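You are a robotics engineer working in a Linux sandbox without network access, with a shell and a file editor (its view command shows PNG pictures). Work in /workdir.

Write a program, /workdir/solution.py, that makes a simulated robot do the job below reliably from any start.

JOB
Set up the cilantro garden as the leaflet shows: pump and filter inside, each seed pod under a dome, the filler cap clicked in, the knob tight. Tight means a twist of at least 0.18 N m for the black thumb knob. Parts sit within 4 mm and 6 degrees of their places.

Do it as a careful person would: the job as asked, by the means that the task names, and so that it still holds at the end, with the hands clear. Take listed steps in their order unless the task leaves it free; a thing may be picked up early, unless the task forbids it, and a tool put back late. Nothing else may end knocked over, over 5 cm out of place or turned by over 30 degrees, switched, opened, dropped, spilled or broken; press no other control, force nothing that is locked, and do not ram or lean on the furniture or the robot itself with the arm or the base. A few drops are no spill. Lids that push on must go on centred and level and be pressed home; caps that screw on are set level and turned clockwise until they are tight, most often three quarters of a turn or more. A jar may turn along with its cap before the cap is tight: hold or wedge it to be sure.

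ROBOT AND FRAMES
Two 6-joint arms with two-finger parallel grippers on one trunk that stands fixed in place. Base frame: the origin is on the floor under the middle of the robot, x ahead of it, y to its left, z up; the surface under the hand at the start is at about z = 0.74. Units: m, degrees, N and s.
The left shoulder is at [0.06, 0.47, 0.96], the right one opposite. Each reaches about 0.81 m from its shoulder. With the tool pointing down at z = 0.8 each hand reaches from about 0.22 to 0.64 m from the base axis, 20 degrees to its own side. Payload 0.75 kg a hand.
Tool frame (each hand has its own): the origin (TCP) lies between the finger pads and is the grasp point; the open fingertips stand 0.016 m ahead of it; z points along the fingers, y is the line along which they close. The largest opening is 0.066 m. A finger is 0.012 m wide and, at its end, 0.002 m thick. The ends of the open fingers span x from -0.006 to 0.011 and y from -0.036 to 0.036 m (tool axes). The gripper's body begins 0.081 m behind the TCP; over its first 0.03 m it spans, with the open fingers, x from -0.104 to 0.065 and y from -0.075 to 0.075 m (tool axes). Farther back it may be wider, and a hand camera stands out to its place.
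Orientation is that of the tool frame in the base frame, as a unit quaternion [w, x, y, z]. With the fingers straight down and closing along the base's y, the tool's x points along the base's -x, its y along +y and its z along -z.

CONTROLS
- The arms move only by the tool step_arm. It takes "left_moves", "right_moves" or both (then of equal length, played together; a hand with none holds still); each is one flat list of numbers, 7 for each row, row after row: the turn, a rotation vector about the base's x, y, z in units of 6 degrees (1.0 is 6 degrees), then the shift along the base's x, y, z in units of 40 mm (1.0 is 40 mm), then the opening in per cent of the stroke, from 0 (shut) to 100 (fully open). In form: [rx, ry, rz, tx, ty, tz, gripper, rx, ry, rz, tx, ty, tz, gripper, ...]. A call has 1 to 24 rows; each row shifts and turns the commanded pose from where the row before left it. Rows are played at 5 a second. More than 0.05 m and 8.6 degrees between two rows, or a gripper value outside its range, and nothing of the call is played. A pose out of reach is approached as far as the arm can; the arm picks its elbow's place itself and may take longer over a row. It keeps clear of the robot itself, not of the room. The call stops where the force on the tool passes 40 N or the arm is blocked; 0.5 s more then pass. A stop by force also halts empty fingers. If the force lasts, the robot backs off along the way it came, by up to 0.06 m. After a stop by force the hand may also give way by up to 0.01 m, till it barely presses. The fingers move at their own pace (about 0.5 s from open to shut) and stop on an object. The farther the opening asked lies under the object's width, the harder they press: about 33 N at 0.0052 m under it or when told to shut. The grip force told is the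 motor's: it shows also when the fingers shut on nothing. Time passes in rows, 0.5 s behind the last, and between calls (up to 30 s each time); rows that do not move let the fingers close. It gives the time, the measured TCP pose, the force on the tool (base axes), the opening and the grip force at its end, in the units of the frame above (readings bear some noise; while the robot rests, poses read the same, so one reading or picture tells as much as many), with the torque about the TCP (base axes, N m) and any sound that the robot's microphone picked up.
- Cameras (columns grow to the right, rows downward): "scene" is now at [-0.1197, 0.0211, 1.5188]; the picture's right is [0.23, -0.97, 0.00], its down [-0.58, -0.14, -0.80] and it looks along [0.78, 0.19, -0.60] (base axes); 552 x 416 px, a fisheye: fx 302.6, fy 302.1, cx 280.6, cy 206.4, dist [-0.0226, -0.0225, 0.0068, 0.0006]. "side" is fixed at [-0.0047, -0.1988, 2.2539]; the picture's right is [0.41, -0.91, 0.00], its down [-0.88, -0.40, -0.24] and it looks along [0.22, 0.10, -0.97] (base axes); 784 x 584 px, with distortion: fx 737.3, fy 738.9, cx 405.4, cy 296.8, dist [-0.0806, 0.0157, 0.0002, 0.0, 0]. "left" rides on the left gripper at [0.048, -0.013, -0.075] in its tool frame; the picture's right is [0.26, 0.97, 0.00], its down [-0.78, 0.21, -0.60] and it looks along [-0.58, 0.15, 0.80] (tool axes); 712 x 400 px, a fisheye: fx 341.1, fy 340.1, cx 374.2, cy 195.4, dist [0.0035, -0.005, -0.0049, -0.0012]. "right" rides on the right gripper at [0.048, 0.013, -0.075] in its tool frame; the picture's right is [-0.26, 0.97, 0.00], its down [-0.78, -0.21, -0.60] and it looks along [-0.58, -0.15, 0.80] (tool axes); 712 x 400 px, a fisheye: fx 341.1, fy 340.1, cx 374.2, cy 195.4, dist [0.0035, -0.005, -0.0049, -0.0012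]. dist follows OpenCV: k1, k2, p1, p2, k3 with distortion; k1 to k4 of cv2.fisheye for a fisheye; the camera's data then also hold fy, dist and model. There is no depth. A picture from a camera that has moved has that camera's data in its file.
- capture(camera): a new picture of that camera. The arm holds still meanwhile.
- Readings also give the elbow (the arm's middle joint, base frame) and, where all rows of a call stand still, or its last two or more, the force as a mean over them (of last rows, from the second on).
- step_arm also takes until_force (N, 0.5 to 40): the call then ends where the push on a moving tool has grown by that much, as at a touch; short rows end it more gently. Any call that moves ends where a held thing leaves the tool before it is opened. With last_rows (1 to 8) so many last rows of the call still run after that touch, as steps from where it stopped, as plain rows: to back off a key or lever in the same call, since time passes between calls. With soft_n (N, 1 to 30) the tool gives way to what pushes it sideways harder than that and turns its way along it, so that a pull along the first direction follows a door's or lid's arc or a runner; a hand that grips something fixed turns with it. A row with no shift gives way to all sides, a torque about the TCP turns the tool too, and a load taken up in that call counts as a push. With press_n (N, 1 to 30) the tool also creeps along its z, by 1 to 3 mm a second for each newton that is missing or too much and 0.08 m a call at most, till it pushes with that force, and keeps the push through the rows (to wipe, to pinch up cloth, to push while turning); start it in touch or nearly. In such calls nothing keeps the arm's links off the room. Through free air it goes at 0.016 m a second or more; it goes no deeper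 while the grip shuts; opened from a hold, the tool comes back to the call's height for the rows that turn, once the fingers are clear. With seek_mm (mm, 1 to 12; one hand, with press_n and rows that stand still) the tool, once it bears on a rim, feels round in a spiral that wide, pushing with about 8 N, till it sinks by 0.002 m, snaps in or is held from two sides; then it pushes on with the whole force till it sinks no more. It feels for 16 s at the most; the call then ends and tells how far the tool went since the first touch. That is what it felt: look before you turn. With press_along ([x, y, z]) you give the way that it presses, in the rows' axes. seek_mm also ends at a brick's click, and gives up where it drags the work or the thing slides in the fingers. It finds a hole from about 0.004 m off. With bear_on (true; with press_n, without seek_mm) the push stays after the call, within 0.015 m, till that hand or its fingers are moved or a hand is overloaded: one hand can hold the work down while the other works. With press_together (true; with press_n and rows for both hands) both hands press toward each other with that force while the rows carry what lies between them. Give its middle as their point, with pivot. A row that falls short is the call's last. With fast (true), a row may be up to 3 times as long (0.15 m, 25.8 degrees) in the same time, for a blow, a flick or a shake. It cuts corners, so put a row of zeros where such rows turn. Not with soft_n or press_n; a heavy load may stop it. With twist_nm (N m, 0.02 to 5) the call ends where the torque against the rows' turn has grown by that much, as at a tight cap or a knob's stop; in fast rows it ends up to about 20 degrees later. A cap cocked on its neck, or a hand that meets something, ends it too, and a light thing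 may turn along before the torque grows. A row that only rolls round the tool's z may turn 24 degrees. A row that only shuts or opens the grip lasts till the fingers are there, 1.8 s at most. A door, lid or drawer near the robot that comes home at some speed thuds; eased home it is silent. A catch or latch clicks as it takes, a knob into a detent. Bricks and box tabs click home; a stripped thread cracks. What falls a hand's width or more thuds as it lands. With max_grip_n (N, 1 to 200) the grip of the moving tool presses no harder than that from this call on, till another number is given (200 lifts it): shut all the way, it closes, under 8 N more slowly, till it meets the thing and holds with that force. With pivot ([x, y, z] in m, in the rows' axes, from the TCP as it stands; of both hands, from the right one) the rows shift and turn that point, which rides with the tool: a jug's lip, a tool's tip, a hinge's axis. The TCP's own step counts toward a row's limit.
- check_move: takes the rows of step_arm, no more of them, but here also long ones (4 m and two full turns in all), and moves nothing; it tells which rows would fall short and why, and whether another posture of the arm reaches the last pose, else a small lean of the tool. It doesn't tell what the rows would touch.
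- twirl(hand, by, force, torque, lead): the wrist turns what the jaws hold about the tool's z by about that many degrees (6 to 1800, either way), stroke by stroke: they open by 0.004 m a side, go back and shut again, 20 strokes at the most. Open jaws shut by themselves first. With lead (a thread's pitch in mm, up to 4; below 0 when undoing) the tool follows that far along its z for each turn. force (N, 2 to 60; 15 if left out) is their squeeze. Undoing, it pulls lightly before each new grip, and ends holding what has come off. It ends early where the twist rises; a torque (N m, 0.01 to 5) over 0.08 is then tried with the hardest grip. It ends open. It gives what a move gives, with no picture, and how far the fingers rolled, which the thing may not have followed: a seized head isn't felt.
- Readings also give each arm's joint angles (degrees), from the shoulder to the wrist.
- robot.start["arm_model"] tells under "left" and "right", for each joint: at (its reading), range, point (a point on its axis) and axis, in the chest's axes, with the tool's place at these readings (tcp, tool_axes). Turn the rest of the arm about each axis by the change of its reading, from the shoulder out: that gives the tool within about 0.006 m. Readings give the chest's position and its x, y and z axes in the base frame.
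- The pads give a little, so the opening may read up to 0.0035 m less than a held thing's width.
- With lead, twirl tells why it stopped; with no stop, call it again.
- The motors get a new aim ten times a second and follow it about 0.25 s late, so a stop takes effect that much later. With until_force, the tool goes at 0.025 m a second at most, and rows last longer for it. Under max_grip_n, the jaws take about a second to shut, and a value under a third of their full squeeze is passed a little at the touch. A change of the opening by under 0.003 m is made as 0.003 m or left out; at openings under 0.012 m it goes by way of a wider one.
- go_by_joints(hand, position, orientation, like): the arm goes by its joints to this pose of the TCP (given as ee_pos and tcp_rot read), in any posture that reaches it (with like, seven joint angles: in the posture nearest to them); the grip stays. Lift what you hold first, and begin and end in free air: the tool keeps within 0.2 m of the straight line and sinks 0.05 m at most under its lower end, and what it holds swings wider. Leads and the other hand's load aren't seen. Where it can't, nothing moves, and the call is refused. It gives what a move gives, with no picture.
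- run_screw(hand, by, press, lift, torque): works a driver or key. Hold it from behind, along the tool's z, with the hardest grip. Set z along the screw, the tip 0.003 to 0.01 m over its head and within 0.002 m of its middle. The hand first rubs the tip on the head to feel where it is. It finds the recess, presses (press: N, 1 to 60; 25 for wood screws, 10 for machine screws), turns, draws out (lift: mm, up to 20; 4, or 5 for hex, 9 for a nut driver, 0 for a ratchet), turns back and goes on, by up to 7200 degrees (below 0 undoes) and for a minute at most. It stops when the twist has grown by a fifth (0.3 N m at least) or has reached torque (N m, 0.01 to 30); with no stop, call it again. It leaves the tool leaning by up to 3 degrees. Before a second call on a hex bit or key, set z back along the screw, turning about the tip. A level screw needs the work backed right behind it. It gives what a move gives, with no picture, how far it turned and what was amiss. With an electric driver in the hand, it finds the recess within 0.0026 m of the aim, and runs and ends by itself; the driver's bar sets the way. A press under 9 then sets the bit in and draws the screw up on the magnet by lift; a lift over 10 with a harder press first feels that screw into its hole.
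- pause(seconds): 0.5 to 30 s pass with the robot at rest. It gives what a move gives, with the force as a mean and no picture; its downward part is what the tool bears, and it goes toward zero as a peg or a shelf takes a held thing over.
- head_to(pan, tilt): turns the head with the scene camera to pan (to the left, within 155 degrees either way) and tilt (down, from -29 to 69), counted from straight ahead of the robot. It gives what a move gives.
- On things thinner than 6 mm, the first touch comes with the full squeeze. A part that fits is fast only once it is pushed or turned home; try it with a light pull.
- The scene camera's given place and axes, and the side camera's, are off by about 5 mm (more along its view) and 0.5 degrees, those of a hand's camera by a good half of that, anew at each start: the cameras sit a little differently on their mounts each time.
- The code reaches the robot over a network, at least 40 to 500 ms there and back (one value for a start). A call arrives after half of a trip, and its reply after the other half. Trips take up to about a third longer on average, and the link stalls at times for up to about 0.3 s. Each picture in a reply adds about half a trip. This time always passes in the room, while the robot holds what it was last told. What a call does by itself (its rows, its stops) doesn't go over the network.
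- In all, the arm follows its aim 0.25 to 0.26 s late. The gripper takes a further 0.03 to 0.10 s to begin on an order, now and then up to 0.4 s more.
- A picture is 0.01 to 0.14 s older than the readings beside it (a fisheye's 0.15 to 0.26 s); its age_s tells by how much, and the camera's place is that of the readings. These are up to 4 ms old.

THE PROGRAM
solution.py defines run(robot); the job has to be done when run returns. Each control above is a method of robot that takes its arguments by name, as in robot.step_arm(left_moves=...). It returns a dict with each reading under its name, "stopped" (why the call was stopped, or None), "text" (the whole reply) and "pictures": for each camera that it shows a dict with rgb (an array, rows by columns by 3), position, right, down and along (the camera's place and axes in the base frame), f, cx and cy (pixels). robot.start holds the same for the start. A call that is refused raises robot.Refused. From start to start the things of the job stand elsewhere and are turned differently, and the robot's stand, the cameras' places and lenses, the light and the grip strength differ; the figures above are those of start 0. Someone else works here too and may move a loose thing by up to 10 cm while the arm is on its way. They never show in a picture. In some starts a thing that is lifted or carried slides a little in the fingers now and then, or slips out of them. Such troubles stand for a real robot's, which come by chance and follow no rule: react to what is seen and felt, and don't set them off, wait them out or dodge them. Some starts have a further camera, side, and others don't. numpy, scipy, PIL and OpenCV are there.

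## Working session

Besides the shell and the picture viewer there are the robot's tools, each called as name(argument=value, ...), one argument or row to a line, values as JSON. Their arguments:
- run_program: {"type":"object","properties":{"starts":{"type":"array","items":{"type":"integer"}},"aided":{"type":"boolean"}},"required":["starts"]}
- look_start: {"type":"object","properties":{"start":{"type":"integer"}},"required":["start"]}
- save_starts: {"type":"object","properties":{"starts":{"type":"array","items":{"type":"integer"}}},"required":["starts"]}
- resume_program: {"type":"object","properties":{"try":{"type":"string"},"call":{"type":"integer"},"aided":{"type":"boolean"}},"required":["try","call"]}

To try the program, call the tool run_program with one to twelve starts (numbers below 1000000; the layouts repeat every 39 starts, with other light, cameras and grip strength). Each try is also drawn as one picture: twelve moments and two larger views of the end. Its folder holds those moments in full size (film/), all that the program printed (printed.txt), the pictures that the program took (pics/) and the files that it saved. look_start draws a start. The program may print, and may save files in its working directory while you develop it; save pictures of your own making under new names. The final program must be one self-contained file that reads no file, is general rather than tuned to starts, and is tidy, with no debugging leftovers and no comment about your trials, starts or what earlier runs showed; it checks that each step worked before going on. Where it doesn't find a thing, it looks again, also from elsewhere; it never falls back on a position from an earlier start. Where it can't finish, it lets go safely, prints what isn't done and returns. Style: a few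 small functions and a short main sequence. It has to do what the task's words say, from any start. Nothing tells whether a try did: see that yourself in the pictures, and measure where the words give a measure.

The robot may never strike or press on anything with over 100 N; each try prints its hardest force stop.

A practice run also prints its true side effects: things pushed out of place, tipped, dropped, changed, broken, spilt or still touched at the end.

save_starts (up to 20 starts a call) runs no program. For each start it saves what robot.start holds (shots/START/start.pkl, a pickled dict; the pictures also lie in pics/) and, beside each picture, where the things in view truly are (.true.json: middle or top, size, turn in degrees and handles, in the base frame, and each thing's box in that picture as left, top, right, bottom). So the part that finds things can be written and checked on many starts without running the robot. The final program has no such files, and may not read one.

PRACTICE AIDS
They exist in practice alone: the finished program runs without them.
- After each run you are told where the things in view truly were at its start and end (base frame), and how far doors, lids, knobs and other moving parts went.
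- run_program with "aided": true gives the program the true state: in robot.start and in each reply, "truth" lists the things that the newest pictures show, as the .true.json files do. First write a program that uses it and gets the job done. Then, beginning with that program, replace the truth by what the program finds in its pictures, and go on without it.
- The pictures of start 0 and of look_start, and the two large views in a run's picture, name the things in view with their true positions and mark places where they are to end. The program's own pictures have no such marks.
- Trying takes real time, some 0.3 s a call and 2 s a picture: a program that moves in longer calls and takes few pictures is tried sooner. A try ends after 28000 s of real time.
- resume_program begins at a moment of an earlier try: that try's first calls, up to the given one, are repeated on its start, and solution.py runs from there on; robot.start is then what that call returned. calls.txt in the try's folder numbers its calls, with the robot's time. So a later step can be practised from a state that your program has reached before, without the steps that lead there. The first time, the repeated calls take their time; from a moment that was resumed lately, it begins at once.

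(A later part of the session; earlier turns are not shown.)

```bash
cd /workdir/dev; sed -n 1,300p src/6_moves.py
```

```text
# ---------------------------------------------------------------- planning

SLACK, RELEASE, HOVER = 0.012, 0.006, 0.05
NO_WAY = 1e3
PITCH, TWIST, WRIST_FRICTION = 0.0008, 0.18, 0.1


class Trouble(Exception):
    """A step did not work. It may name the thing that has to be looked at again."""

    def __init__(self, message, thing=None):
        super().__init__(message)
        self.thing = thing


def strain(arm, poses):
    """What it costs an arm to hold its tool at these poses: little, unless a joint is near its end."""
    q = arm.joints(poses)
    margin = np.minimum(q - LOWEST, HIGHEST - q).min(-1)
    return np.where(margin > 3, np.maximum(0, 1 - margin / 25) ** 2 * 3, NO_WAY)


def effort(world, arm, poses, gap, *but, slack=0.0):
    """What it costs to grip or let go at each of these tool poses."""
    cost = strain(arm, poses) + strain(arm, raised(poses, 0.04)) / 3 + ((180 - lean(poses)) / 30) ** 2
    fine = (cost < NO_WAY / 3) & (lean(poses) > 112)
    points = hand_points(gap)
    clear = world.clearance(carried(poses[fine], np.vstack([points, points[::3] - [0, 0, 0.03]])), *but, slack=slack)
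    cost[fine] += np.where(clear > 0.001, np.maximum(0, 1 - clear / 0.007) ** 2 * 3, NO_WAY)
    cost[fine] += np.interp(world.plate.distance(carried(poses[fine], BODY)).min(-1), (0.008, 0.009, 0.02), (NO_WAY, 4, 0))
    return np.where(fine, cost, NO_WAY)


def gape(kind, tool, width):
    """The opening with which the fingers go round a thing."""
    across = width if kind.is_long else np.ptp(kind.shape.points @ tool[:3, 1])
    return min(OPEN, across + SLACK)


def best_grasp(world, thing, goal, arms=None, at_home=False, short=0.0):
    """The cheapest way to carry a thing to a pose: its cost, the arm, the tool in the thing's frame and the width.

    A small thing that is hard to get at is gripped a little short, a box also askew, but not for the way to its home."""
    kind, best, reached = thing.kind, (NO_WAY, None, None, None), False
    leans = np.array([-10, 0, 10]) if kind is LAMP else np.arange(-180, 180, 5 if short else 10)
    skews, slack = (0, 20, -20, 40, -40) if short and kind in (PUMP, FILTER) else (0,), 0.009 * (short > 0)
    for arm, (grip, width), skew in itertools.product(arms or world.arms, kind.grips, skews):
        grip = grip @ pose(turn=skew * (thing.pose @ grip)[2, :3])
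        tools = backed(kind.turns[:, None] @ grip @ spin(1, 180 - leans) @ inv(PAD), short)
        if strain(arm, thing.pose @ tools).min() < NO_WAY:
            pick = effort(world, arm, thing.pose @ tools, gape(kind, grip, width), slack=slack) + abs(skew) / 10
            place = effort(world, arm, goal @ tools, width + RELEASE, thing, slack=slack).min(0)
            if at_home:
                place[leans != 0 if kind is KNOB else tools[0, :, 2, 0] < -0.55] = NO_WAY
                place += NO_WAY * (kind is LAMP and grip[0, 3] != 0)
            cost = pick + place + 40 * np.abs(grip[:3, 3] - kind.shape.middle) @ [1, 1, 1 if kind is POST else 4] + 3e3 * short
            k, reached = np.unravel_index(cost.argmin(), cost.shape), reached or pick.min() < NO_WAY
            if cost[k] < best[0]:
                best = cost[k], arm, tools[k], width
    most = 0 if at_home or kind is LAMP else 0.003 if reached or kind.is_long else kind.shape.radius / 2.7
    return best if best[1] or short + 0.003 > most else best_grasp(world, thing, goal, arms, short=short + 0.003)


def free_spots(world, arm, thing, rest, near, taken=()):
    """Poses on the table where an arm could leave a thing at this rest, the best first."""
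    free = world.wood * (FIELD[..., 0] >= 0.22)
    for points in [apply(t.pose, t.shape.points) for t in world.things if t is not thing] + list(taken):
        free *= 1 - footprint(points)
    room, shape = cv2.distanceTransform(free, cv2.DIST_L2, 5) * CELL, thing.shape
    reach = norm((FIELD - shoulder(arm.side))[..., :2], axis=2)
    worth = 5 * np.minimum(room, shape.radius + 0.045) - norm((FIELD - near)[..., :2], axis=2) - 5 * np.maximum(0, reach - 0.52)
    worth[room < min(shape.radius, 0.04) + 0.012] = -9
    rest = pose(-apply(rest, shape.middle) * [1, 1, 0]) @ rest
    while worth.max() > -9:
        i, j = np.unravel_index(worth.argmax(), worth.shape)
        cv2.circle(worth, (int(j), int(i)), 10, -9, -1)
        for yaw in [0] if len(thing.kind.turns) == ROUND and lean(rest) < 1 else range(0, 360, 45):
            T = pose(FIELD[i, j] + [0, 0, TABLE], (0, 0, yaw)) @ rest
            if room[tuple(cells(apply(T, shape.points)).T)].min() > 0.012:
                yield T


# ---------------------------------------------------------------- moving and looking

def check_grip(arm):
    if arm.load and arm.gap < arm.width - 0.008:
        thing, arm.load = arm.load, None
        thing.pose = arm.hand() @ arm.held
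        raise Trouble(f"the {thing.kind.name} slipped out of the fingers", thing)


def lifted(arm, T, level):
    """The pose T, raised as near to this level as the arm can."""
    poses = np.array([raised(T, height) for height in np.linspace(0, max(0, level - T[2, 3]), 12)])
    return poses[np.cumprod(strain(arm, poses[1:]) < NO_WAY).sum()]


def route(world, arm, start, end):
    """The joint places of a way that goes up, across as low and as directly as is clear, and down."""
    points, ways = hand_points(max(arm.gap, arm.opening / 100 * OPEN))[::2], []
    if arm.load:
        points = np.vstack([points, apply(arm.held, arm.load.shape.points[::3])])
    wanted = 0.008 if np.abs(arm.joints(end) - arm.joints(start)).max() < 8 else 0.022
    for rise, bow in sorted(grid(np.arange(0, 0.25, 0.02), (0, 0.06, 0.12)), key=sum):
        a, b = (lifted(arm, T, min(start[2, 3], end[2, 3]) + rise) for T in (start, end))
        way = arm.curved(a, b, bow)
        q = np.linspace([arm.joints(a)] + way[:-1], way, 4)[1:].reshape(-1, 6)
        beyond = max(0, (LOWEST - q).max(), (q - HIGHEST).max())
        clear = world.clearance(carried(arm.hand(q), points), slack=wanted - 0.002).min() - 0.002 * beyond
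        ways.append((clear - (rise + bow) / 50, a, way, b))
        if clear > wanted:
            break
    DBG("route", rise, bow, clear, beyond)
    _, a, way, b = ways[-1] if clear > wanted else max(ways, key=lambda w: w[0])
    up, down_ = (arm.straight(U, V, 0.035) if abs((U - V)[2, 3]) > 0.002 else [] for U, V in ((start, a), (b, end)))
    return up + way + down_


def travel(world, arm, T):
    """Takes the tool and its load to a pose, clear of everything between."""
    for other in world.arms:
        if other is not arm and not other.parked:
            park(world, other)
    arm.parked = False
    for _ in range(2):
        stopped = arm.play(route(world, arm, arm.hand(), T))
        check_grip(arm)
        if stopped:
            raise Trouble(f"the {arm.side} arm was stopped on its way: {stopped}")
        if norm((arm.hand() - T)[:3, 3]) < 0.035:
            return


def park(world, arm):
    arm.parked, arm.opening = True, arm.opening if arm.load else 100
    travel(world, arm, down((0.25, 0.42 * SIGN[arm.side], 1.1)))
    arm.parked = True


def look(world, arm):
    """Takes a picture with the hand, and learns from all known things in it."""
    view = world.picture(arm)
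    world.sight(view)
    world.adjust()
    view.pose = view.shot.camera()
    return view


def locate(world, view, thing, loose=False):
    """Where this view shows a thing that should stand at its known place, or None. If loose, it may also lean."""
    doubt = [0.004, 0.004, 0.003, 3, 3, 4] if loose else [0.003, 0.003, 0.001, 0.4, 0.4, 2]
    turn = 0.2 / thing.shape.radius * (len(thing.kind.turns) < ROUND or lean(thing.pose) > 20)
    spans = [None, [0.008, 0.008, 0, 0, 0, turn]] + [[0.005, 0.005, 0, 4, 4, 0]] * (loose and thing.kind is LAMP)
    fits = [view.fit(thing.shape, thing.pose, doubt, span, world.hidden(thing), pose(thing.middle())) for span in spans]
    T, share, _ = max(fits, key=lambda fit: fit[1] + 0.03 * (fit is fits[0]))
    DBG("locate", view, thing, T, share)
    return T if share > (0.25 if thing.kind is DOME else 0.52 if loose else 0.4) else None


def sight(world, view, thing):
    seen = locate(world, view, thing)
    if seen is None:
        raise Trouble(f"the {thing.kind.name} is not where it was", thing)
    return seen


def check_hold(world, arm, view):
    """Measures how the load lies in the fingers, where it may have slid or turned. Tells whether it was made out."""
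    view.free, free = view.bare, view.free
    kind, pads, known, hidden = arm.load.kind, arm.hand() @ PAD, arm.hand() @ arm.held, world.hidden()
    fits = [(view.fit(kind.shape, raised(known, -slid), [0.0015, 0.0007, 0.002, 1, 2, 1], None, hidden, pads), 5 * slid)
            for slid in (0, 0.004, 0.008)]
    for angle in (0, 18, -18, 36, -36) if len(kind.turns) < ROUND and max(fit[0][1] for fit in fits) < 0.62 else (0,):
        fits.append((view.fit(kind.shape, pads @ spin(1, angle) @ inv(pads) @ known, [0.003, 0.0007, 0.003, 2, 5, 2],
                              [0.007, 0, 0.007, 0, 10, 0], hidden, pads), 0.1 + abs(angle) / 400))
    (T, share, _), _ = max(fits, key=lambda fit: fit[0][1] - fit[1] + view.match(kind, fit[0][0], view.free) / 2)
    DBG("hold", view, arm.load, T, share, known)
    view.free = free
    if share > 0.3:
        arm.held = inv(arm.hand()) @ T
    return share > 0.3 or kind is DOME


# ---------------------------------------------------------------- handling

def grasp(world, thing, arm, tool, width):
    """Looks at a thing from near and shuts the fingers on it. Gives the pose at which it was seen."""
    arm.opening = 100
    travel(world, arm, backed(thing.pose @ tool, HOVER))
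    seen = sight(world, look(world, arm), thing)
    opening = gape(thing.kind, tool, width)
    arm.opening = 100 * opening / OPEN
    arm.line(backed(seen @ tool, 0.03))
    arm.settle(backed(seen @ tool, 0.03), 0.002, 1)
    arm.line(backed(seen @ tool, 0.002), pace=0.012)
    arm.settle(seen @ tool, 0.0013)
    arm.spread(0, max_grip_n=thing.kind.squeeze)
    DBG("grip", arm, thing, seen @ tool)
    if not width - 0.005 < arm.gap < max(width, opening - SLACK) + 0.003:
        arm.spread(opening)
        arm.line(backed(arm.hand(), HOVER))
        raise Trouble(f"the fingers missed the {thing.kind.name}", thing)
    return seen


def pick(world, thing, arm, tool, width):
    seen = grasp(world, thing, arm, tool, width)
    held = inv(arm.hand()) @ seen
    held[1, 3] = inv(tool)[1, 3]
    arm.load, arm.held, arm.grasp, arm.width = world.take(thing), held, tool, width
    arm.line(raised(arm.hand(), 0.03), pace=0.015)
    check_grip(arm)


def best_turn(world, arm, goal, heights):
    """Of the poses at which the load looks the same as at goal, the one that the arm reaches best."""
    goals = goal @ arm.load.kind.turns
    tools = goals @ inv(arm.held)
    cost = effort(world, arm, raised(tools, heights[0]), arm.width + RELEASE) + strain(arm, raised(tools, heights[1]))
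    return arm.load.kind.turns[np.argmin(cost + np.abs(arm.joints(tools) - arm.q)[:, 5] / 300)]


def release(arm, width):
    start = arm.hand(arm.meant)
    arm.spread(OPEN if start[2, 3] > TABLE + 0.18 else max(width, arm.gap) + RELEASE)
    arm.line(backed(start, 0.02), backed(start, HOVER), pace=0.015)
    arm.spread(OPEN)


def let_go(world, arm):
    thing, arm.load = arm.load, None
    thing.pose = arm.hand() @ arm.held
    world.things.append(thing)
    release(arm, arm.width)
    return thing


def set_down(world, arm, goal):
    goal = goal @ best_turn(world, arm, goal, (0, 0.03))
    travel(world, arm, raised(goal, 0.02) @ inv(arm.held))
    check_hold(world, arm, look(world, arm))
    arm.line(raised(goal, 0.008) @ inv(arm.held))
    arm.settle(raised(goal, 0.008) @ inv(arm.held), 0.002)
    arm.line(raised(goal, -0.001) @ inv(arm.held), pace=0.004)
    arm.settle(raised(goal, -0.001) @ inv(arm.held), 0.002, 1)
    thing = let_go(world, arm)
    thing.pose = flatten(thing.pose, goal)
    look(world, arm)


def draw_near(world, thing):
    """Sets the shut fingers on a flat thing that is too far to be gripped, and slides it toward the shoulder."""
    skin, plans = apply(thing.pose, thing.shape.skin[::7]), []
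    patches = skin[:, None] + grid((-0.006, 0.006), (-0.006, 0.006), [0])
    tops = skin[(thing.distance(patches).max(1) < 0.001) & (thing.distance(patches + [0, 0, 0.003]).min(1) > 0.001)]
    for arm, top in itertools.product(world.arms, tops[::len(tops) // 60 + 1]):
        out = unit((top - shoulder(arm.side)) * [1, 1, 0])
        yaws = np.degrees(np.arctan2(out[1], out[0]))
        tools = down(top + [0, 0, 0.008], yaws, np.arange(0, 46, 5)) @ inv(TIP)
        cost = effort(world, arm, tools, 0) + 20 * norm(top - thing.middle())
        cost += 10 * (world.clearance(tops - 0.07 * out, thing) < 0.002)
        plans.append((cost.min(), arm, tools[cost.argmin()], pose(-0.07 * out)))
    cost, arm, over, way = min(plans, key=lambda plan: plan[0], default=[NO_WAY] * 4)
    DBG("draw", thing.kind.name, cost, over, arm.side)
    if cost >= NO_WAY:
        raise Trouble(f"the {thing.kind.name} is out of reach", thing)
    arm.opening = 100
    travel(world, arm, backed(over, 0.04))
    over = sight(world, look(world, arm), thing) @ inv(thing.pose) @ over
    arm.spread(0, max_grip_n=200)
    arm.line(over, pace=0.012)
    arm.settle(over, 0.003)
    arm.work((raised(over, -0.008), (0, 0, -5)), (way @ raised(over, -0.008), (0, 0, -5) + 50 * way[:3, 3]), pace=0.008)
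    DBG("pull", arm, way @ raised(over, -0.008))
    arm.line(raised(arm.hand(), 0.05))
    thing.pose = way @ world.take(thing).pose
    raise Trouble(f"the {thing.kind.name} had to be drawn nearer", thing)


def plans_aside(world, arm, thing, rest, near, taken, then):
    """A few ways to carry a thing to a free spot, each with its cost, its grasp and the spot."""
    start, plans = thing.pose, []
    for spot in itertools.islice(free_spots(world, arm, thing, rest, near, taken), 60 if thing.kind.is_long else 32):
        cost, *how = best_grasp(world, thing, spot, [arm])
        if cost < NO_WAY:
            thing.pose = spot
            onward = 0 if then is None else best_grasp(world, thing, then, at_home=True)[0]
            thing.pose = start
            plans.append((cost + onward + 5 * norm((spot[:3, 3] - near)[:2]), how, spot))
        if sum(plan[0] < NO_WAY for plan in plans) > 5:
            break
    return plans


def put_aside(world, thing, near, taken=(), then=None):
    """Moves a thing to a free spot; with then, if it can, to one from which it can be carried on to that pose.

    A small thing that can't be stood upright is let go tipped toward that, so that it falls over, or else as it lies."""
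    kind, start = thing.kind, thing.pose
    arms = [arm for arm in world.arms if best_grasp(world, thing, start, [arm])[0] < NO_WAY]
```

```bash
cd /workdir/dev; sed -n 300,560p src/6_moves.py
```

```text
    arms = [arm for arm in world.arms if best_grasp(world, thing, start, [arm])[0] < NO_WAY]
    if not arms and kind.is_long:
        draw_near(world, thing)
    axis = unit(np.cross(start[:3, 2] + [0.001, 0, 0], [0, 0, 1]))
    angles = [angle for angle in (lean(start), 95, 55, 0) if angle <= min(lean(start), 120)]
    for rest in kind.rests if kind.is_long else [kind.shape.resting(pose(turn=axis * angle) @ start) for angle in angles]:
        stands = kind.is_long or lean(rest) < 1
        plans = [plan for arm in arms for plan in plans_aside(world, arm, thing, rest, near, taken, then if stands else None)]
        if plans:
            _, how, spot = min(plans, key=lambda plan: plan[0])
            DBG("aside", kind.name, start, spot, how[0].side)
            pick(world, thing, *how)
            set_down(world, how[0], spot)
            if stands:
                return
            raise Trouble(f"the {kind.name} had to be tipped over", thing)
    raise Trouble(f"there is no way to move the {kind.name}", thing)


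def unload(world, arm):
    """Puts the load down where there is room, near to where it came from."""
    kind = arm.load.kind
    spots = [[SHELF @ spin(2, yaw) for yaw in (90, -90)]] * (kind is DECK) + [
        itertools.islice(free_spots(world, arm, arm.load, rest, arm.load.middle()), 300) for rest in kind.rests]
    for spot in itertools.chain(*spots):
        if effort(world, arm, raised(spot, 0.008) @ kind.turns @ inv(arm.held), arm.width + RELEASE).min() < NO_WAY:
            return set_down(world, arm, spot)
    raise Trouble(f"there is no place to put the {kind.name} down")


def enter(world, arm, goal, steps):
    """Takes the load through the steps of an entry, and tells whether it got in."""
    kind = arm.load.kind
    turns = kind.turns if len(kind.turns) == ROUND or kind is DECK else MIRRORS
    dipped = goal @ turns @ steps[1][0] @ inv(turns)
    crowded = np.maximum(0, 0.003 - world.clearance(carried(dipped, arm.load.shape.points)[:, :, None])).mean(1)
    turn = turns[np.argmin(effort(world, arm, dipped @ inv(arm.held), arm.width) + 2e4 * crowded)]
    way = [(goal @ turn @ T @ inv(arm.held @ turn), (goal @ turn)[:3, :3] @ force) for T, force in steps]
    first, last = way[0][0], way[-1][0]
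    if arm.push is None:
        arm.line(pose((first @ arm.held)[:3, 2] * max(0, (arm.hand() - first)[2, 3] - 0.004)) @ first, first, pace=0.012)
        arm.settle(first, 0.001)
        DBG("over", arm, goal, first)
    arm.work(*way[arm.push is None:])
    DBG("in", arm, goal, last)
    return (((last - arm.hand()) @ arm.held)[:3, 3] - [0, 0, max(0, arm.force[2] - 4) / 3000]) @ unit(way[-1][1]) < 0.0035


def lower(world, arm, goal):
    """Takes the load down into its seat at goal, and tells whether it got there."""
    kind = arm.load.kind

    def tool(height):
        return raised(goal, height) @ inv(arm.held)

    def above(height):
        return (inv(goal) @ arm.hand() @ arm.held)[2, 3] - height
    if not kind.entries:
        arm.line(tool(kind.depth + 0.004))
        arm.settle(tool(kind.depth + 0.004), 0.0013)
        DBG("over", arm, goal, tool(kind.depth + 0.004))
    if not all(enter(world, arm, goal, steps) for steps in kind.entries):
        return False
    while above(kind.drop) > 0.025:
        height = above(0.02)
        if arm.work((tool(height), (0, 0, 0)), pace=0.007) or above(height) > 0.01:
            return False
    arm.work((tool(kind.drop), (0, 0, 0)), *[(tool(kind.drop), (0, 0, -kind.push))] * 2, pace=0.007)
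    DBG("in", arm, goal, tool(kind.drop))
    aside = norm(((arm.hand() - tool(0)) @ arm.held)[:2, 3])
    return -0.006 < above(kind.drop) < kind.leeway and aside < (0.008 if kind is DECK else 0.005)


def around(point, reach):
    """Hides all that lies farther than reach from a point."""
    return lambda points, _: norm(points - point, axis=1) > reach


def peek(world, arm, view, start):
    """Takes the load from the pose start to where it hides least of the post's top. Gives the view from there."""
    points = np.vstack([hand_points(arm.gap), apply(arm.held, arm.load.shape.points)])
    marks = apply(world.of(POST)[0].pose, POST.shape.points[POST.shape.points[:, 2] > 0.144])
    shifts = grid((-0.08, -0.035, 0, 0.035, 0.08), (-0.09, -0.065, -0.04, 0, 0.04, 0.065, 0.09), (0, -0.03))
    tools = np.array([start @ pose(shift) @ inv(arm.held) for shift in shifts])
    cost = 3 * norm(shifts, axis=1) + strain(arm, tools) / 10 + NO_WAY * (world.clearance(carried(tools, points)) < 0.009)
    for k, T in enumerate(tools):
        view.pose = T @ arm.mount
        cost[k] += 2 * norm(marks.mean(0) - view.pose[:3, 3]) - 1.5 * np.mean(view.sample(view.free, view.project(marks)))
    DBG("peek", shifts[cost.argmin()], "%.2f" % cost.min())
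    travel(world, arm, tools[cost.argmin()])
    return look(world, arm)


def sight_stud(world, view):
    """How far the top of the post is off its known place in this view."""
    post = world.of(POST)[0]
    top = post.pose @ pose((0, 0, 0.166))
    parts = Group([post] + [lamp for lamp in world.of(LAMP) if lamp.home is not None], POST, LAMP)
    T, share, _ = view.fit(parts, post.pose, [0.004, 0.004, 0.0015, 2, 2, 2], [0.009, 0.009, 0, 0, 0, 0],
                           around(top[:3, 3], 0.038), top)
    DBG("locate", view, post, T, share)
    if share < 0.4:
        raise Trouble("the top of the post is not where it was", post)
    return (T @ inv(post.pose) @ top - top)[:3, 3]


def sight_home(world, arm, base, home):
    """Measures how the load lies in the fingers and where its home is. Gives that pose."""
    kind, view = arm.load.kind, look(world, arm)
    if not check_hold(world, arm, view) or norm(untwist(arm.grasp @ arm.held)[3:]) > 16:
        raise Trouble(f"the {kind.name} lies askew in the fingers", arm.load)
    if kind not in (LAMP, KNOB):
        return (base.pose if kind is DECK else sight(world, view, base)) @ home
    view = peek(world, arm, view, raised(base.pose @ home, kind.hover))
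    check_hold(world, arm, view)
    goal = pose(sight_stud(world, view)) @ base.pose @ home
    travel(world, arm, raised(goal, kind.hover) @ inv(arm.held))
    return goal


def insert(world, arm, base, home):
    """Brings the load over its home on the base, and into it. Each further try aims a little to another side."""
    kind = arm.load.kind
    home = home @ best_turn(world, arm, base.pose @ home, (kind.drop, kind.hover))
    travel(world, arm, raised(base.pose @ home, kind.hover) @ inv(arm.held))
    for x, y in ((0, 0), (0, 0), (1, 0), (-1, 0), (0, 1), (0, -1)):
        goal = sight_home(world, arm, base, home) @ pose(np.array([x, y, 0]) * {DOME: 0.0025, DECK: 0.0035}.get(kind, 0.0013))
        if kind is KNOB:
            arm.anchor()
        if lower(world, arm, goal):
            if kind is KNOB:
                arm.shift((0, 0, 0.003))
            elif not kind.drop:
                arm.work((arm.hand(), (0, 0, -1)))
            return
        arm.line(raised(goal, kind.hover) @ inv(arm.held), pace=0.012)
        check_grip(arm)
    raise Trouble(f"the {kind.name} did not go in")


def regrip(arm, height):
    """Opens the fingers, rolls the wrist back and takes the knob again, with the tool at this height."""
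    arm.shift((0, 0, 0.003))
    arm.spread(0.062)
    arm.roll(-145 - arm.q[5], 20)
    for _ in range(5):
        miss = height - arm.hand()[2, 3]
        if abs(miss) > 0.0013:
            arm.shift((0, 0, miss), 3)
    arm.spread(0)
    arm.shift((0, 0, -0.003))


def run_down(arm, height, way):
    """Turns the knob stroke by stroke till it resists or is lost. The tool sinks from this height by way at most."""
    turned, arm.push = 0, None
    for _ in range(14):
        before = arm.q[5]
        stopped = arm.roll(150 - before, 7, twist_nm=0.15)
        turned += arm.q[5] - before
        DBG("turn", "%.0f" % turned, arm.hand(), "gap %.1f tz %.2f" % (arm.gap * 1e3, arm.torque()), arm.force)
        if stopped or arm.gap < 0.022:
            return
        regrip(arm, height - min(way, PITCH * turned / 360))
    arm.shift((0, 0, 0.003))


def tighten(world):
    """Takes the knob anew, squarely, and turns it on in small steps till the wrist feels more than the twist asked."""
    knob = world.of(KNOB)[0]
    _, arm, tool, width = best_grasp(world, knob, knob.pose, at_home=True)
    if arm is None:
        raise Trouble("the knob is out of reach")
    tool = spin(2, arm.joints(knob.pose @ tool)[5] + 60) @ tool @ pose((-0.0025, 0, 0))
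    travel(world, arm, backed(knob.pose @ tool, HOVER))
    arm.anchor()
    seen, most = grasp(world, knob, arm, tool, width), 0
    arm.shift((0, 0, -0.004))
    for _ in range(12):
        if most < TWIST + WRIST_FRICTION + 0.07:
            arm.roll(2.9, 3)
            most = max(most, arm.torque())
            DBG("fine", "%.0f" % arm.q[5], arm.hand(), "gap %.1f tz %.2f" % (arm.gap * 1e3, arm.torque()), arm.force)
    world.tight = most > TWIST + WRIST_FRICTION + 0.025
    if most < WRIST_FRICTION + 0.08:
        run_down(arm, (seen @ tool)[2, 3], 0.001)
    else:
        arm.roll(-1.5, 3)
    arm.shift((0, 0, 0.004))
    release(arm, width)
    if not world.tight:
        raise Trouble("the knob is not tight yet")


def press(arm, thing, force):
    """Presses on the top of a thing with the shut fingers."""
    top = apply(thing.pose, (0, 0, thing.shape.high[2]))
    T = pose(top - (arm.hand() @ TIP)[:3, 3]) @ arm.hand()
    arm.spread(0)
    arm.line(raised(T, 0.008))
    arm.settle(raised(T, 0.008), 0.0015)
    arm.work((T, (0, 0, -2)), *[(T, (0, 0, -force))] * 2, (T, (0, 0, -1)))
    DBG("press", arm.clicked, diff(arm.hand(), T))
    arm.line(backed(T, 0.045))
    arm.spread(OPEN)


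def check_seat(world, arm, thing, base):
    """Looks whether a thing sits at its home. If it is seen to lie otherwise, it counts as loose again."""
    askew = None
    for k in range(3):
        view = look(world, arm)
        seen, under = locate(world, view, thing, loose=True), locate(world, view, base, loose=base.kind in (POST, LAMP))
        if seen is not None:
            miss, askew = inv((base.pose if under is None else under) @ thing.home) @ seen, seen
            DBG("seat", thing.kind.name, mm(miss), "%.1f" % (1e3 * norm(apply(miss, thing.shape.middle) - thing.shape.middle)))
            off = norm(apply(miss, thing.shape.middle) - thing.shape.middle)
            if off < (0.0036 if thing.kind is DECK else 0.005) and lean(miss) < 8:
                return
        arm.line(lifted(arm, arm.hand(), arm.hand()[2, 3] + 0.015) @ pose((0.015, 0.02 * (-1) ** k * (k + 1), 0)))
    if askew is None:
        raise Trouble(f"the {thing.kind.name} is not seen in its place", thing)
    thing.pose, thing.home = askew, None
    raise Trouble(f"the {thing.kind.name} does not sit right")


def choose(world, kind, goal):
    """The loose thing of a kind that is to go to goal, and its grasp. One that lies near there already goes first."""
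    for _ in range(3):
        loose = [thing for thing in world.of(kind) if thing.home is None]
        near = [thing for thing in loose if norm((thing.pose - goal)[:2, 3]) < 0.04]
        plans = [(best_grasp(world, thing, goal, at_home=True), thing) for thing in near or loose]
        if not plans:
            raise Trouble(f"a {kind.name} is missing")
        plan, thing = min(plans, key=lambda p: p[0][0])
        DBG("plan", thing, plan)
        if plan[0] < NO_WAY:
            return thing, *plan[1:]
        put_aside(world, thing, goal[:3, 3], then=goal)
    raise Trouble(f"the {kind.name} can't be brought to its place", thing)


def install(world, kind, home):
    base = world.of(kind.on)[0]
    thing, arm, tool, width = choose(world, kind, base.pose @ raised(home, kind.drop))
    pick(world, thing, arm, tool, width)
    arm.clicked = False
    insert(world, arm, base, home)
    if kind is KNOB:
        run_down(arm, (arm.hand() @ arm.held)[2, 3] + 0.0205, 0.0045)
    let_go(world, arm)
    thing.pose, thing.home = base.pose @ home, home
    if kind is CAP and not arm.clicked:
        press(arm, thing, 30)
    if kind is not KNOB:
        check_seat(world, arm, thing, base)
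```

```bash
cd /workdir/dev; cat src/8_main.py; sed -n 1,111p src/2_parts.py
```

```text
# ---------------------------------------------------------------- the job

OUTLOOKS = [(0.27, 0.38, 0.97, 0, -20), (0.42, 0.38, 0.97, 0, -5), (0.42, 0.2, 0.97, 0, 0), (0.27, 0.2, 0.97, 10, -20),
            (0.33, 0.05, 0.95, 55, 0), (0.4, 0.1, 0.93, -10, 25), (0.4, 0.1, 0.96, -55, 0)]
PLACES = [(0.4, 0.1, TABLE), (0.35, -0.35, TABLE), (0.35, 0.4, TABLE), (0.58, -0.2, TABLE), (0.58, 0.3, TABLE)]


def survey(world):
    for arm in world.arms:
        arm.play(arm.curved(arm.hand(), down((0.25, 0.42 * SIGN[arm.side], 1.1))))
    world.robot.head_to(pan=0, tilt=55)
    views = [world.picture()]
    for arm in world.arms:
        sign = SIGN[arm.side]
        for x, y, z, yaw, pitch in OUTLOOKS:
            T = down((x, sign * y, z), sign * (np.degrees(np.arctan2(y - 0.47, x - 0.06)) + yaw), pitch)
            arm.play(arm.curved(arm.hand(), T))
            views.append(world.picture(arm))
        arm.play(arm.curved(arm.hand(), down((0.25, 0.42 * sign, 1.1))))
    world.survey(views)


def look_around(world, place):
    """Up to three views of one hand on a place, from different sides."""
    ways = grid(range(0, 360, 20), (-20, 0, 20, 35), (0.04, 0.11), (0.16, 0.23))
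    tools = np.array([down(place, yaw, pitch) @ pose((back, 0, -height)) for yaw, pitch, back, height in ways])
    cramped = world.clearance(carried(tools, hand_points(OPEN))) < 0.025
    cost = (ways[:, 1] / 25) ** 2 + 10 * ways[:, 2:].sum(1) + NO_WAY * cramped
    arm = min(world.arms, key=lambda a: np.sort(cost + strain(a, tools))[:40].sum())
    cost, views = cost + strain(arm, tools), []
    while len(views) < 3 and cost.min() < NO_WAY:
        arm.opening = 100
        travel(world, arm, tools[cost.argmin()])
        views.append(world.picture(arm))
        cost += NO_WAY * (np.cos(np.radians(ways[:, 0] - ways[cost.argmin(), 0])) > 0.6)
    return views


def search(world, views):
    """Looks for all that is missing in these views, and then from place after place. A find is looked at from near."""
    for place in [None] + PLACES:
        wanted = [kind for kind in [TANK] + STEPS if world.lacks(kind)]
        if wanted and place:
            views += look_around(world, np.array(place))
        for kind in wanted:
            while world.lacks(kind) and world.find_stray(views, kind, 0.1 if place is PLACES[-1] else 0.17):
                near = look_around(world, world.things[-1].middle())
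                world.things.pop()
                views += near
                if not world.find_stray(near or views, kind, 0.1 if place is PLACES[-1] else 0.17):
                    break
    for view in views:
        world.sight(view)
    world.adjust()
    DBG("map", world)


def recover(world, thing):
    """Frees the hands and maps anew what may have moved, above all this thing."""
    views = [track_garden(world)]
    for arm in world.arms:
        if arm.load:
            unload(world, arm)
    if thing and thing.kind is not TANK:
        views += look_around(world, thing.middle())
    if thing in world.things and thing.kind is not TANK:
        seen = [T for T in (locate(world, view, thing, True) for view in views[1:]) if T is not None]
        on_table = apply(thing.pose, thing.shape.points)[:, 2].min() < TABLE + 0.001
        if thing.home is None and len(seen) > 1 and (thing.kind.is_long or not on_table and thing.kind is not DOME):
            world.forget(thing)
            thing.pose = flatten(seen[0], thing.pose) if on_table else seen[0]
        elif thing.home is None or not seen and (thing.kind is not DOME or world.find_stray(views, DOME, 0.3)):
            for other in [other for other in world.garden() if other.kind.on is thing.kind] + [thing]:
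                world.take(other)
    search(world, views)


def jobs(world):
    """The kinds and homes that are still to be done, in the leaflet's order."""
    return [(kind, home) for kind in STEPS for home in kind.homes if not any(thing.home is home for thing in world.things)]


def assemble(world):
    troubles = []
    for _ in range(60):
        try:
            if troubles:
                recover(world, troubles[-1])
            DBG("step", world, jobs(world)[0][0].name if jobs(world) else "tighten")
            if not jobs(world):
                return tighten(world)
            if world.of(DECK) and world.of(DECK)[0].home is None:
                bring_tank(world)
            install(world, *jobs(world)[0])
            troubles = []
        except (Trouble, world.robot.Refused) as trouble:
            print("Trouble:", trouble)
            troubles.append(getattr(trouble, "thing", None))
            if len(troubles) > 6:
                raise


def withdraw(world):
    """Lays down what the hands hold and takes them clear."""
    for arm in world.arms:
        try:
            if arm.load:
                unload(world, arm)
            if not arm.parked:
                park(world, arm)
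        except Exception as trouble:
            print(f"The {arm.side} hand is not clear:", trouble)


def main(robot):
    world = World(robot)
    try:
        survey(world)
        DBG("step", world, "surveyed")
        search(world, [])
        assemble(world)
    except Exception as trouble:
        DBG("error", traceback.format_exc())
        print("Stopped:", trouble)
    withdraw(world)
    left = [kind.name for kind, _ in jobs(world)] + ["tightening the knob"] * (not world.tight)
    print("Not done: " + ", ".join(left) if left else "The garden is set up.")
# ---------------------------------------------------------------- the parts

class Kind:
    """A kind of part; all figures are in mm, in its own frame.

    It looks the same at folds turns about its z, and can lie at the turns rests (usually at the first). It belongs
    at homes on the part of the kind on, sinks by depth into its seat, is pushed with push (N) and is let go drop
    above home, or by leeway higher. A grip is a point, the heading of the fingers there (0: they close along y)
    and the width. Its colours cover the shape tinted, or else all of it."""

    def __init__(self, name, colours, folds, shape, on=None, homes=((0, 0, 0),), grips=(), depth=0, push=1.5, drop=0,
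                 leeway=2.5, hover=0, entries=(), squeeze=200, rests=((0, 0, 0),), tinted=None):
        self.name, self.colours, self.shape, self.on = name, colours.split(), shape, on
        self.tinted, self.is_long = tinted or shape, shape.radius > 0.05
        self.turns = spin(2, np.arange(folds) * 360 / folds)
        self.rests = [shape.resting(pose(turn=turn)) for turn in rests]
        self.homes = [pose(np.array(home) / 1000) for home in homes]
        self.depth, self.drop, self.leeway, self.hover = np.array([depth, drop, leeway, hover or depth + 14]) / 1000
        self.push, self.squeeze, self.entries = push, squeeze, entries
        self.grips = [(pose(np.array(at) / 1000, (0, 0, yaw + flip)), width / 1000)
                      for *at, yaw, width in grips for flip in (0, 180)[:1 + folds % 2]]


def tipping(*angles):
    """The rests of a round part: upright, on its flank at these angles, and upside down."""
    return [(angle, 0, 0) for angle in (0, *angles, 180)]


def moves(pivot, tilts, *steps):
    """Poses and the force at each. A step is a shift, a share of the tilts that lower +x and +y about pivot, and a force."""
    pivot, turn = pose((*np.array(pivot) / 1000, 0)), np.array([-tilts[1], tilts[0], 0])
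    return [(pose(np.array(shift) / 1000) @ pivot @ pose(turn=turn * share) @ inv(pivot), np.array(force))
            for shift, share, force in steps]


def entry(height, corner, tilts, aside=2.2, firm=1.2, dip=3.0):
    """The way into a close fit that begins at this height above home.

    The part dips one corner in, clear of the walls by aside (below 0 for a hole that goes over a peg), slides
    that corner against the walls with the force firm, and comes upright along them."""
    way = np.sign(corner) * np.sign(aside)
    return moves(corner, tilts, *(((*(-way * abs(aside) * clear), max(0, height - sunk)), tilt, (*(way * across), -downward))
                                  for sunk, clear, tilt, across, downward in (
        (-3, 1, 1, 0, 0), (dip, 1, 1, 0, 0), (dip + 0.5, -0.3, 1, firm, 0.5), (5, 0, 0, 0.7 * firm, 1.5), (6, 0, 0, 0, 2))))


def sideways(steps, edge, height):
    """An entry along y instead of downward, with the part's edge at this y ahead and at this height."""
    frame = pose((0, edge / 1000, 0), (90, 0, 0))
    return [(raised(frame @ T @ inv(frame), height / 1000), frame[:3, :3] @ force) for T, force in steps]


# Tilted so, with the top of its hole against the stud, the lamp has the bottom of its hole in line with the tenon.
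OVER_TENON = moves((0, 0), (14, 11), ((3.5, 0, 22), 1, (0.7, 1.2, 0)), ((3.7, 0, 14.5), 1, (0.7, 1.5, 0)),
                   ((3, 0, 13.5), 1, (0, 1.3, -0.5)), ((2, -1.5, 13), 0.9, (0, -1.3, -0.7)), ((0, 0, 13), 0.9, (-2, 0, -0.7)),
                   ((0, 0, 11), 0.5, (-2, 0, -1)), ((0, 0, 10), 0, (-1.3, 0, -1.5)), ((0, 0, 9), 0, (0, 0, -2)))
OVER_STUD = moves((0, 0), (0, 0), ((0, 0, 35), 0, (0, 0, 0)), ((0, 0, 23), 0, (0, 0, -0.5)))
STIR = moves((0, 0), (0, 0), *(((2.5 * x, 2.5 * y, 4), 0, (2 * x, 2 * y, -1.5))
                               for x, y in ((1, 0), (0.5, 1), (-0.5, 1), (-0.5, -1), (0.5, -1), (1, 0), (0, 0))))
ROUND = 24
MIRRORS = np.array([np.diag([x, y, 1.0, 1.0]) for x in (1, -1) for y in (1, -1)])
FACES = (0, 0, 0), (90, 0, 0), (0, 90, 0)
HOLES = (116, -116, 60, -60)
TANK = Kind("tank", "white clear", 1, Shape(
    box(0, 0, 0, 68, 304, 119.6), box(0, 0, 66, 68, 293.4, 109, False), box(0, 0, 13, 66, 281.4, 109, False),
    box(0, 43, 13, 80, 38, 23), box(0, 44.1, 42, 80, 27, 14.7, False), box(0, -15, 13, 24, 76, 42),
    box(-12, -15, 13, 24, 45, 35, False), box(24, -15, 13, 24, 21, 35, False), step=4))
PUMP = Kind("pump", "dark", 2, Shape(box(0, 0, 0, 33, 44, 34), cone(0, 0, 33, 43.5, 9)),
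            TANK, [(-12, -15, 13)], [(0, 0, z, *how) for z in (22, 27) for how in ((0, 34), (90, 44))], depth=11, push=6,
            entries=[entry(11, (22, 17), (5.5, 7))], rests=FACES)
FILTER = Kind("filter", "blue", 2, Shape(box(0, 0, 0, 37.3, 20, 34)),
              TANK, [(24, -15, 13)], [(0, 0, z, *how) for z in (24, 30) for how in ((0, 34), (90, 20))], depth=11, push=6,
              hover=44, entries=[entry(11, (10, 17), (9, 6))], squeeze=15, rests=FACES)
DECK = Kind("deck", "green", 1, Shape(
    box(0, 0, 0, 7.7, 291, 107), box(0, -7.5, 7.7, 29.3, 13, 48), box(0, 50, 0, 7.7, 40, 40, False),
    *(cone(x, 8, 0, 7.7, 34.6, solid=False) for x in HOLES),
    cone(-88, -35, 0, 7.7, 16.8, solid=False), cone(88, -35, 0, 7.7, 21.6, solid=False), step=3),
    TANK, [(0, 0, 66)], [(0, -1, z, 90, 14) for z in (17.5, 20)], depth=14, push=6,
    entries=[sideways(entry(22, (20, 0), (12, 0), -2.5), 53.5, 7), entry(2, (145.5, 53.5), (1, 2.5), 2)])
BASKET = Kind("basket", "dark", ROUND, Shape(
    cone(0, 0, 0, 34, 25, 33.4), cone(0, 0, 34, 43.8, 41), cone(0, 0, 4, 43.8, 20, 27.8, False)),
    DECK, [(x, 8, -26.3) for x in HOLES], [(0, 0, 36, 0, 41)], depth=34, drop=8, leeway=4, squeeze=20, rests=tipping(77))
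POD = Kind("pod", "brown", ROUND, Shape(cone(0, 0, 0, 46.3, 20.6, 26.2)),
           DECK, [(x, 8, -22.7) for x in HOLES], [(0, 0, 36, 0, 25.5)], depth=40, drop=13, leeway=4, squeeze=15,
           rests=tipping(86.5))
DOME = Kind("dome", "clear white", ROUND, Shape(
    cone(0, 0, 0, 27, 48), cone(0, 0, 27, 31, 48, 43.5), cone(0, 0, 31, 35, 43.5, 32), cone(0, 0, 35, 37.7, 32, 15),
    smooth=True), DECK, [(x, 8, 7.7) for x in HOLES], [(0, 0, 16, 0, 47.5)], depth=16, drop=1, leeway=5, squeeze=15,
    entries=[entry(10, (22, 0), (17, 0), -4.5, 2.5, 5.5) + STIR], rests=tipping(90, 113))
GAUGE = Kind("gauge", "red", ROUND, Shape(cone(0, 0, 0, 41, 16), cone(0, 0, 41, 55, 24)),
             DECK, [(-88, -35, -33.3)], [(0, 0, 46, 0, 24)], depth=41, drop=5, leeway=4,
             entries=[entry(41, (8, 0), (16, 0), 3, 2.2)], rests=tipping(84.5), tinted=Shape(cone(0, 0, 41, 55, 24)))
CAP = Kind("cap", "blue", ROUND, Shape(cone(0, 0, 0, 8, 20), cone(0, 0, 8, 19, 28.2)),
           DECK, [(88, -35, 0.5)], [(0, 0, z, 0, 28) for z in (10, 15)], depth=7.5, push=22,
           entries=[entry(7.2, (10, 0), (10, 0), 2.5, 2.2)], rests=tipping(90))
POST = Kind("post", "white clear", 2, Shape(
    box(0, 0, 0, 150, 26.2, 14), box(0, 0, 150, 163.5, 18.2, 10), cone(0, 0, 163.5, 179, 5.5), step=3),
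    TANK, [(0, 44.1, 42)], [(0, y, z, 90, 26) for y in (-1.5, 1.5) for z in (90, 110)] + [(0, 0, 100, 0, 14)],
    depth=38, push=6, entries=[entry(38, (13.1, 7), (7, 10))], rests=FACES[1:])
LAMP = Kind("lamp", "white", 1, Shape(
    box(0, -41.5, 0, 11, 250, 51), box(0, -0.85, 0, 14.5, 44, 30.3), box(0, 0, 0, 14.5, 19.1, 11.2, False), step=2.5),
    POST, [(0, 0, 150)], [(0, -4, 8.5, 90, 44), (-40, -41.5, 8, 0, 51), (40, -41.5, 8, 0, 51)], depth=29, push=6,
    entries=[OVER_STUD, OVER_TENON])
KNOB = Kind("knob", "dark", ROUND, Shape(cone(0, 0, 0, 0.5, 6.5), cone(0, 0, 0.5, 4.3, 20), cone(0, 0, 4.3, 15.5, 29.8)),
            LAMP, [(0, 0, 14.5)], [(-2.5, 0, 8.5, 0, 30)], depth=15, push=3, leeway=8, rests=tipping(90))
BLOCK = Kind("block", "tan", 4, Shape(box(0, 0, 0, 24, 44, 44), cone(0, 0, 3, 24, 18, solid=False)))
PLATE = Kind("plate", "", 1, Shape(box(0, 0, 0, 53, 360, 1200), step=50))
KINDS = [(DECK,), (TANK,), (LAMP,), (POST,), (GAUGE,), (FILTER, CAP), (PUMP, BASKET, KNOB), (POD,), (DOME,), (BLOCK,)]
STEPS = [PUMP, FILTER, DECK, BASKET, POD, DOME, GAUGE, CAP, POST, LAMP, KNOB]
```

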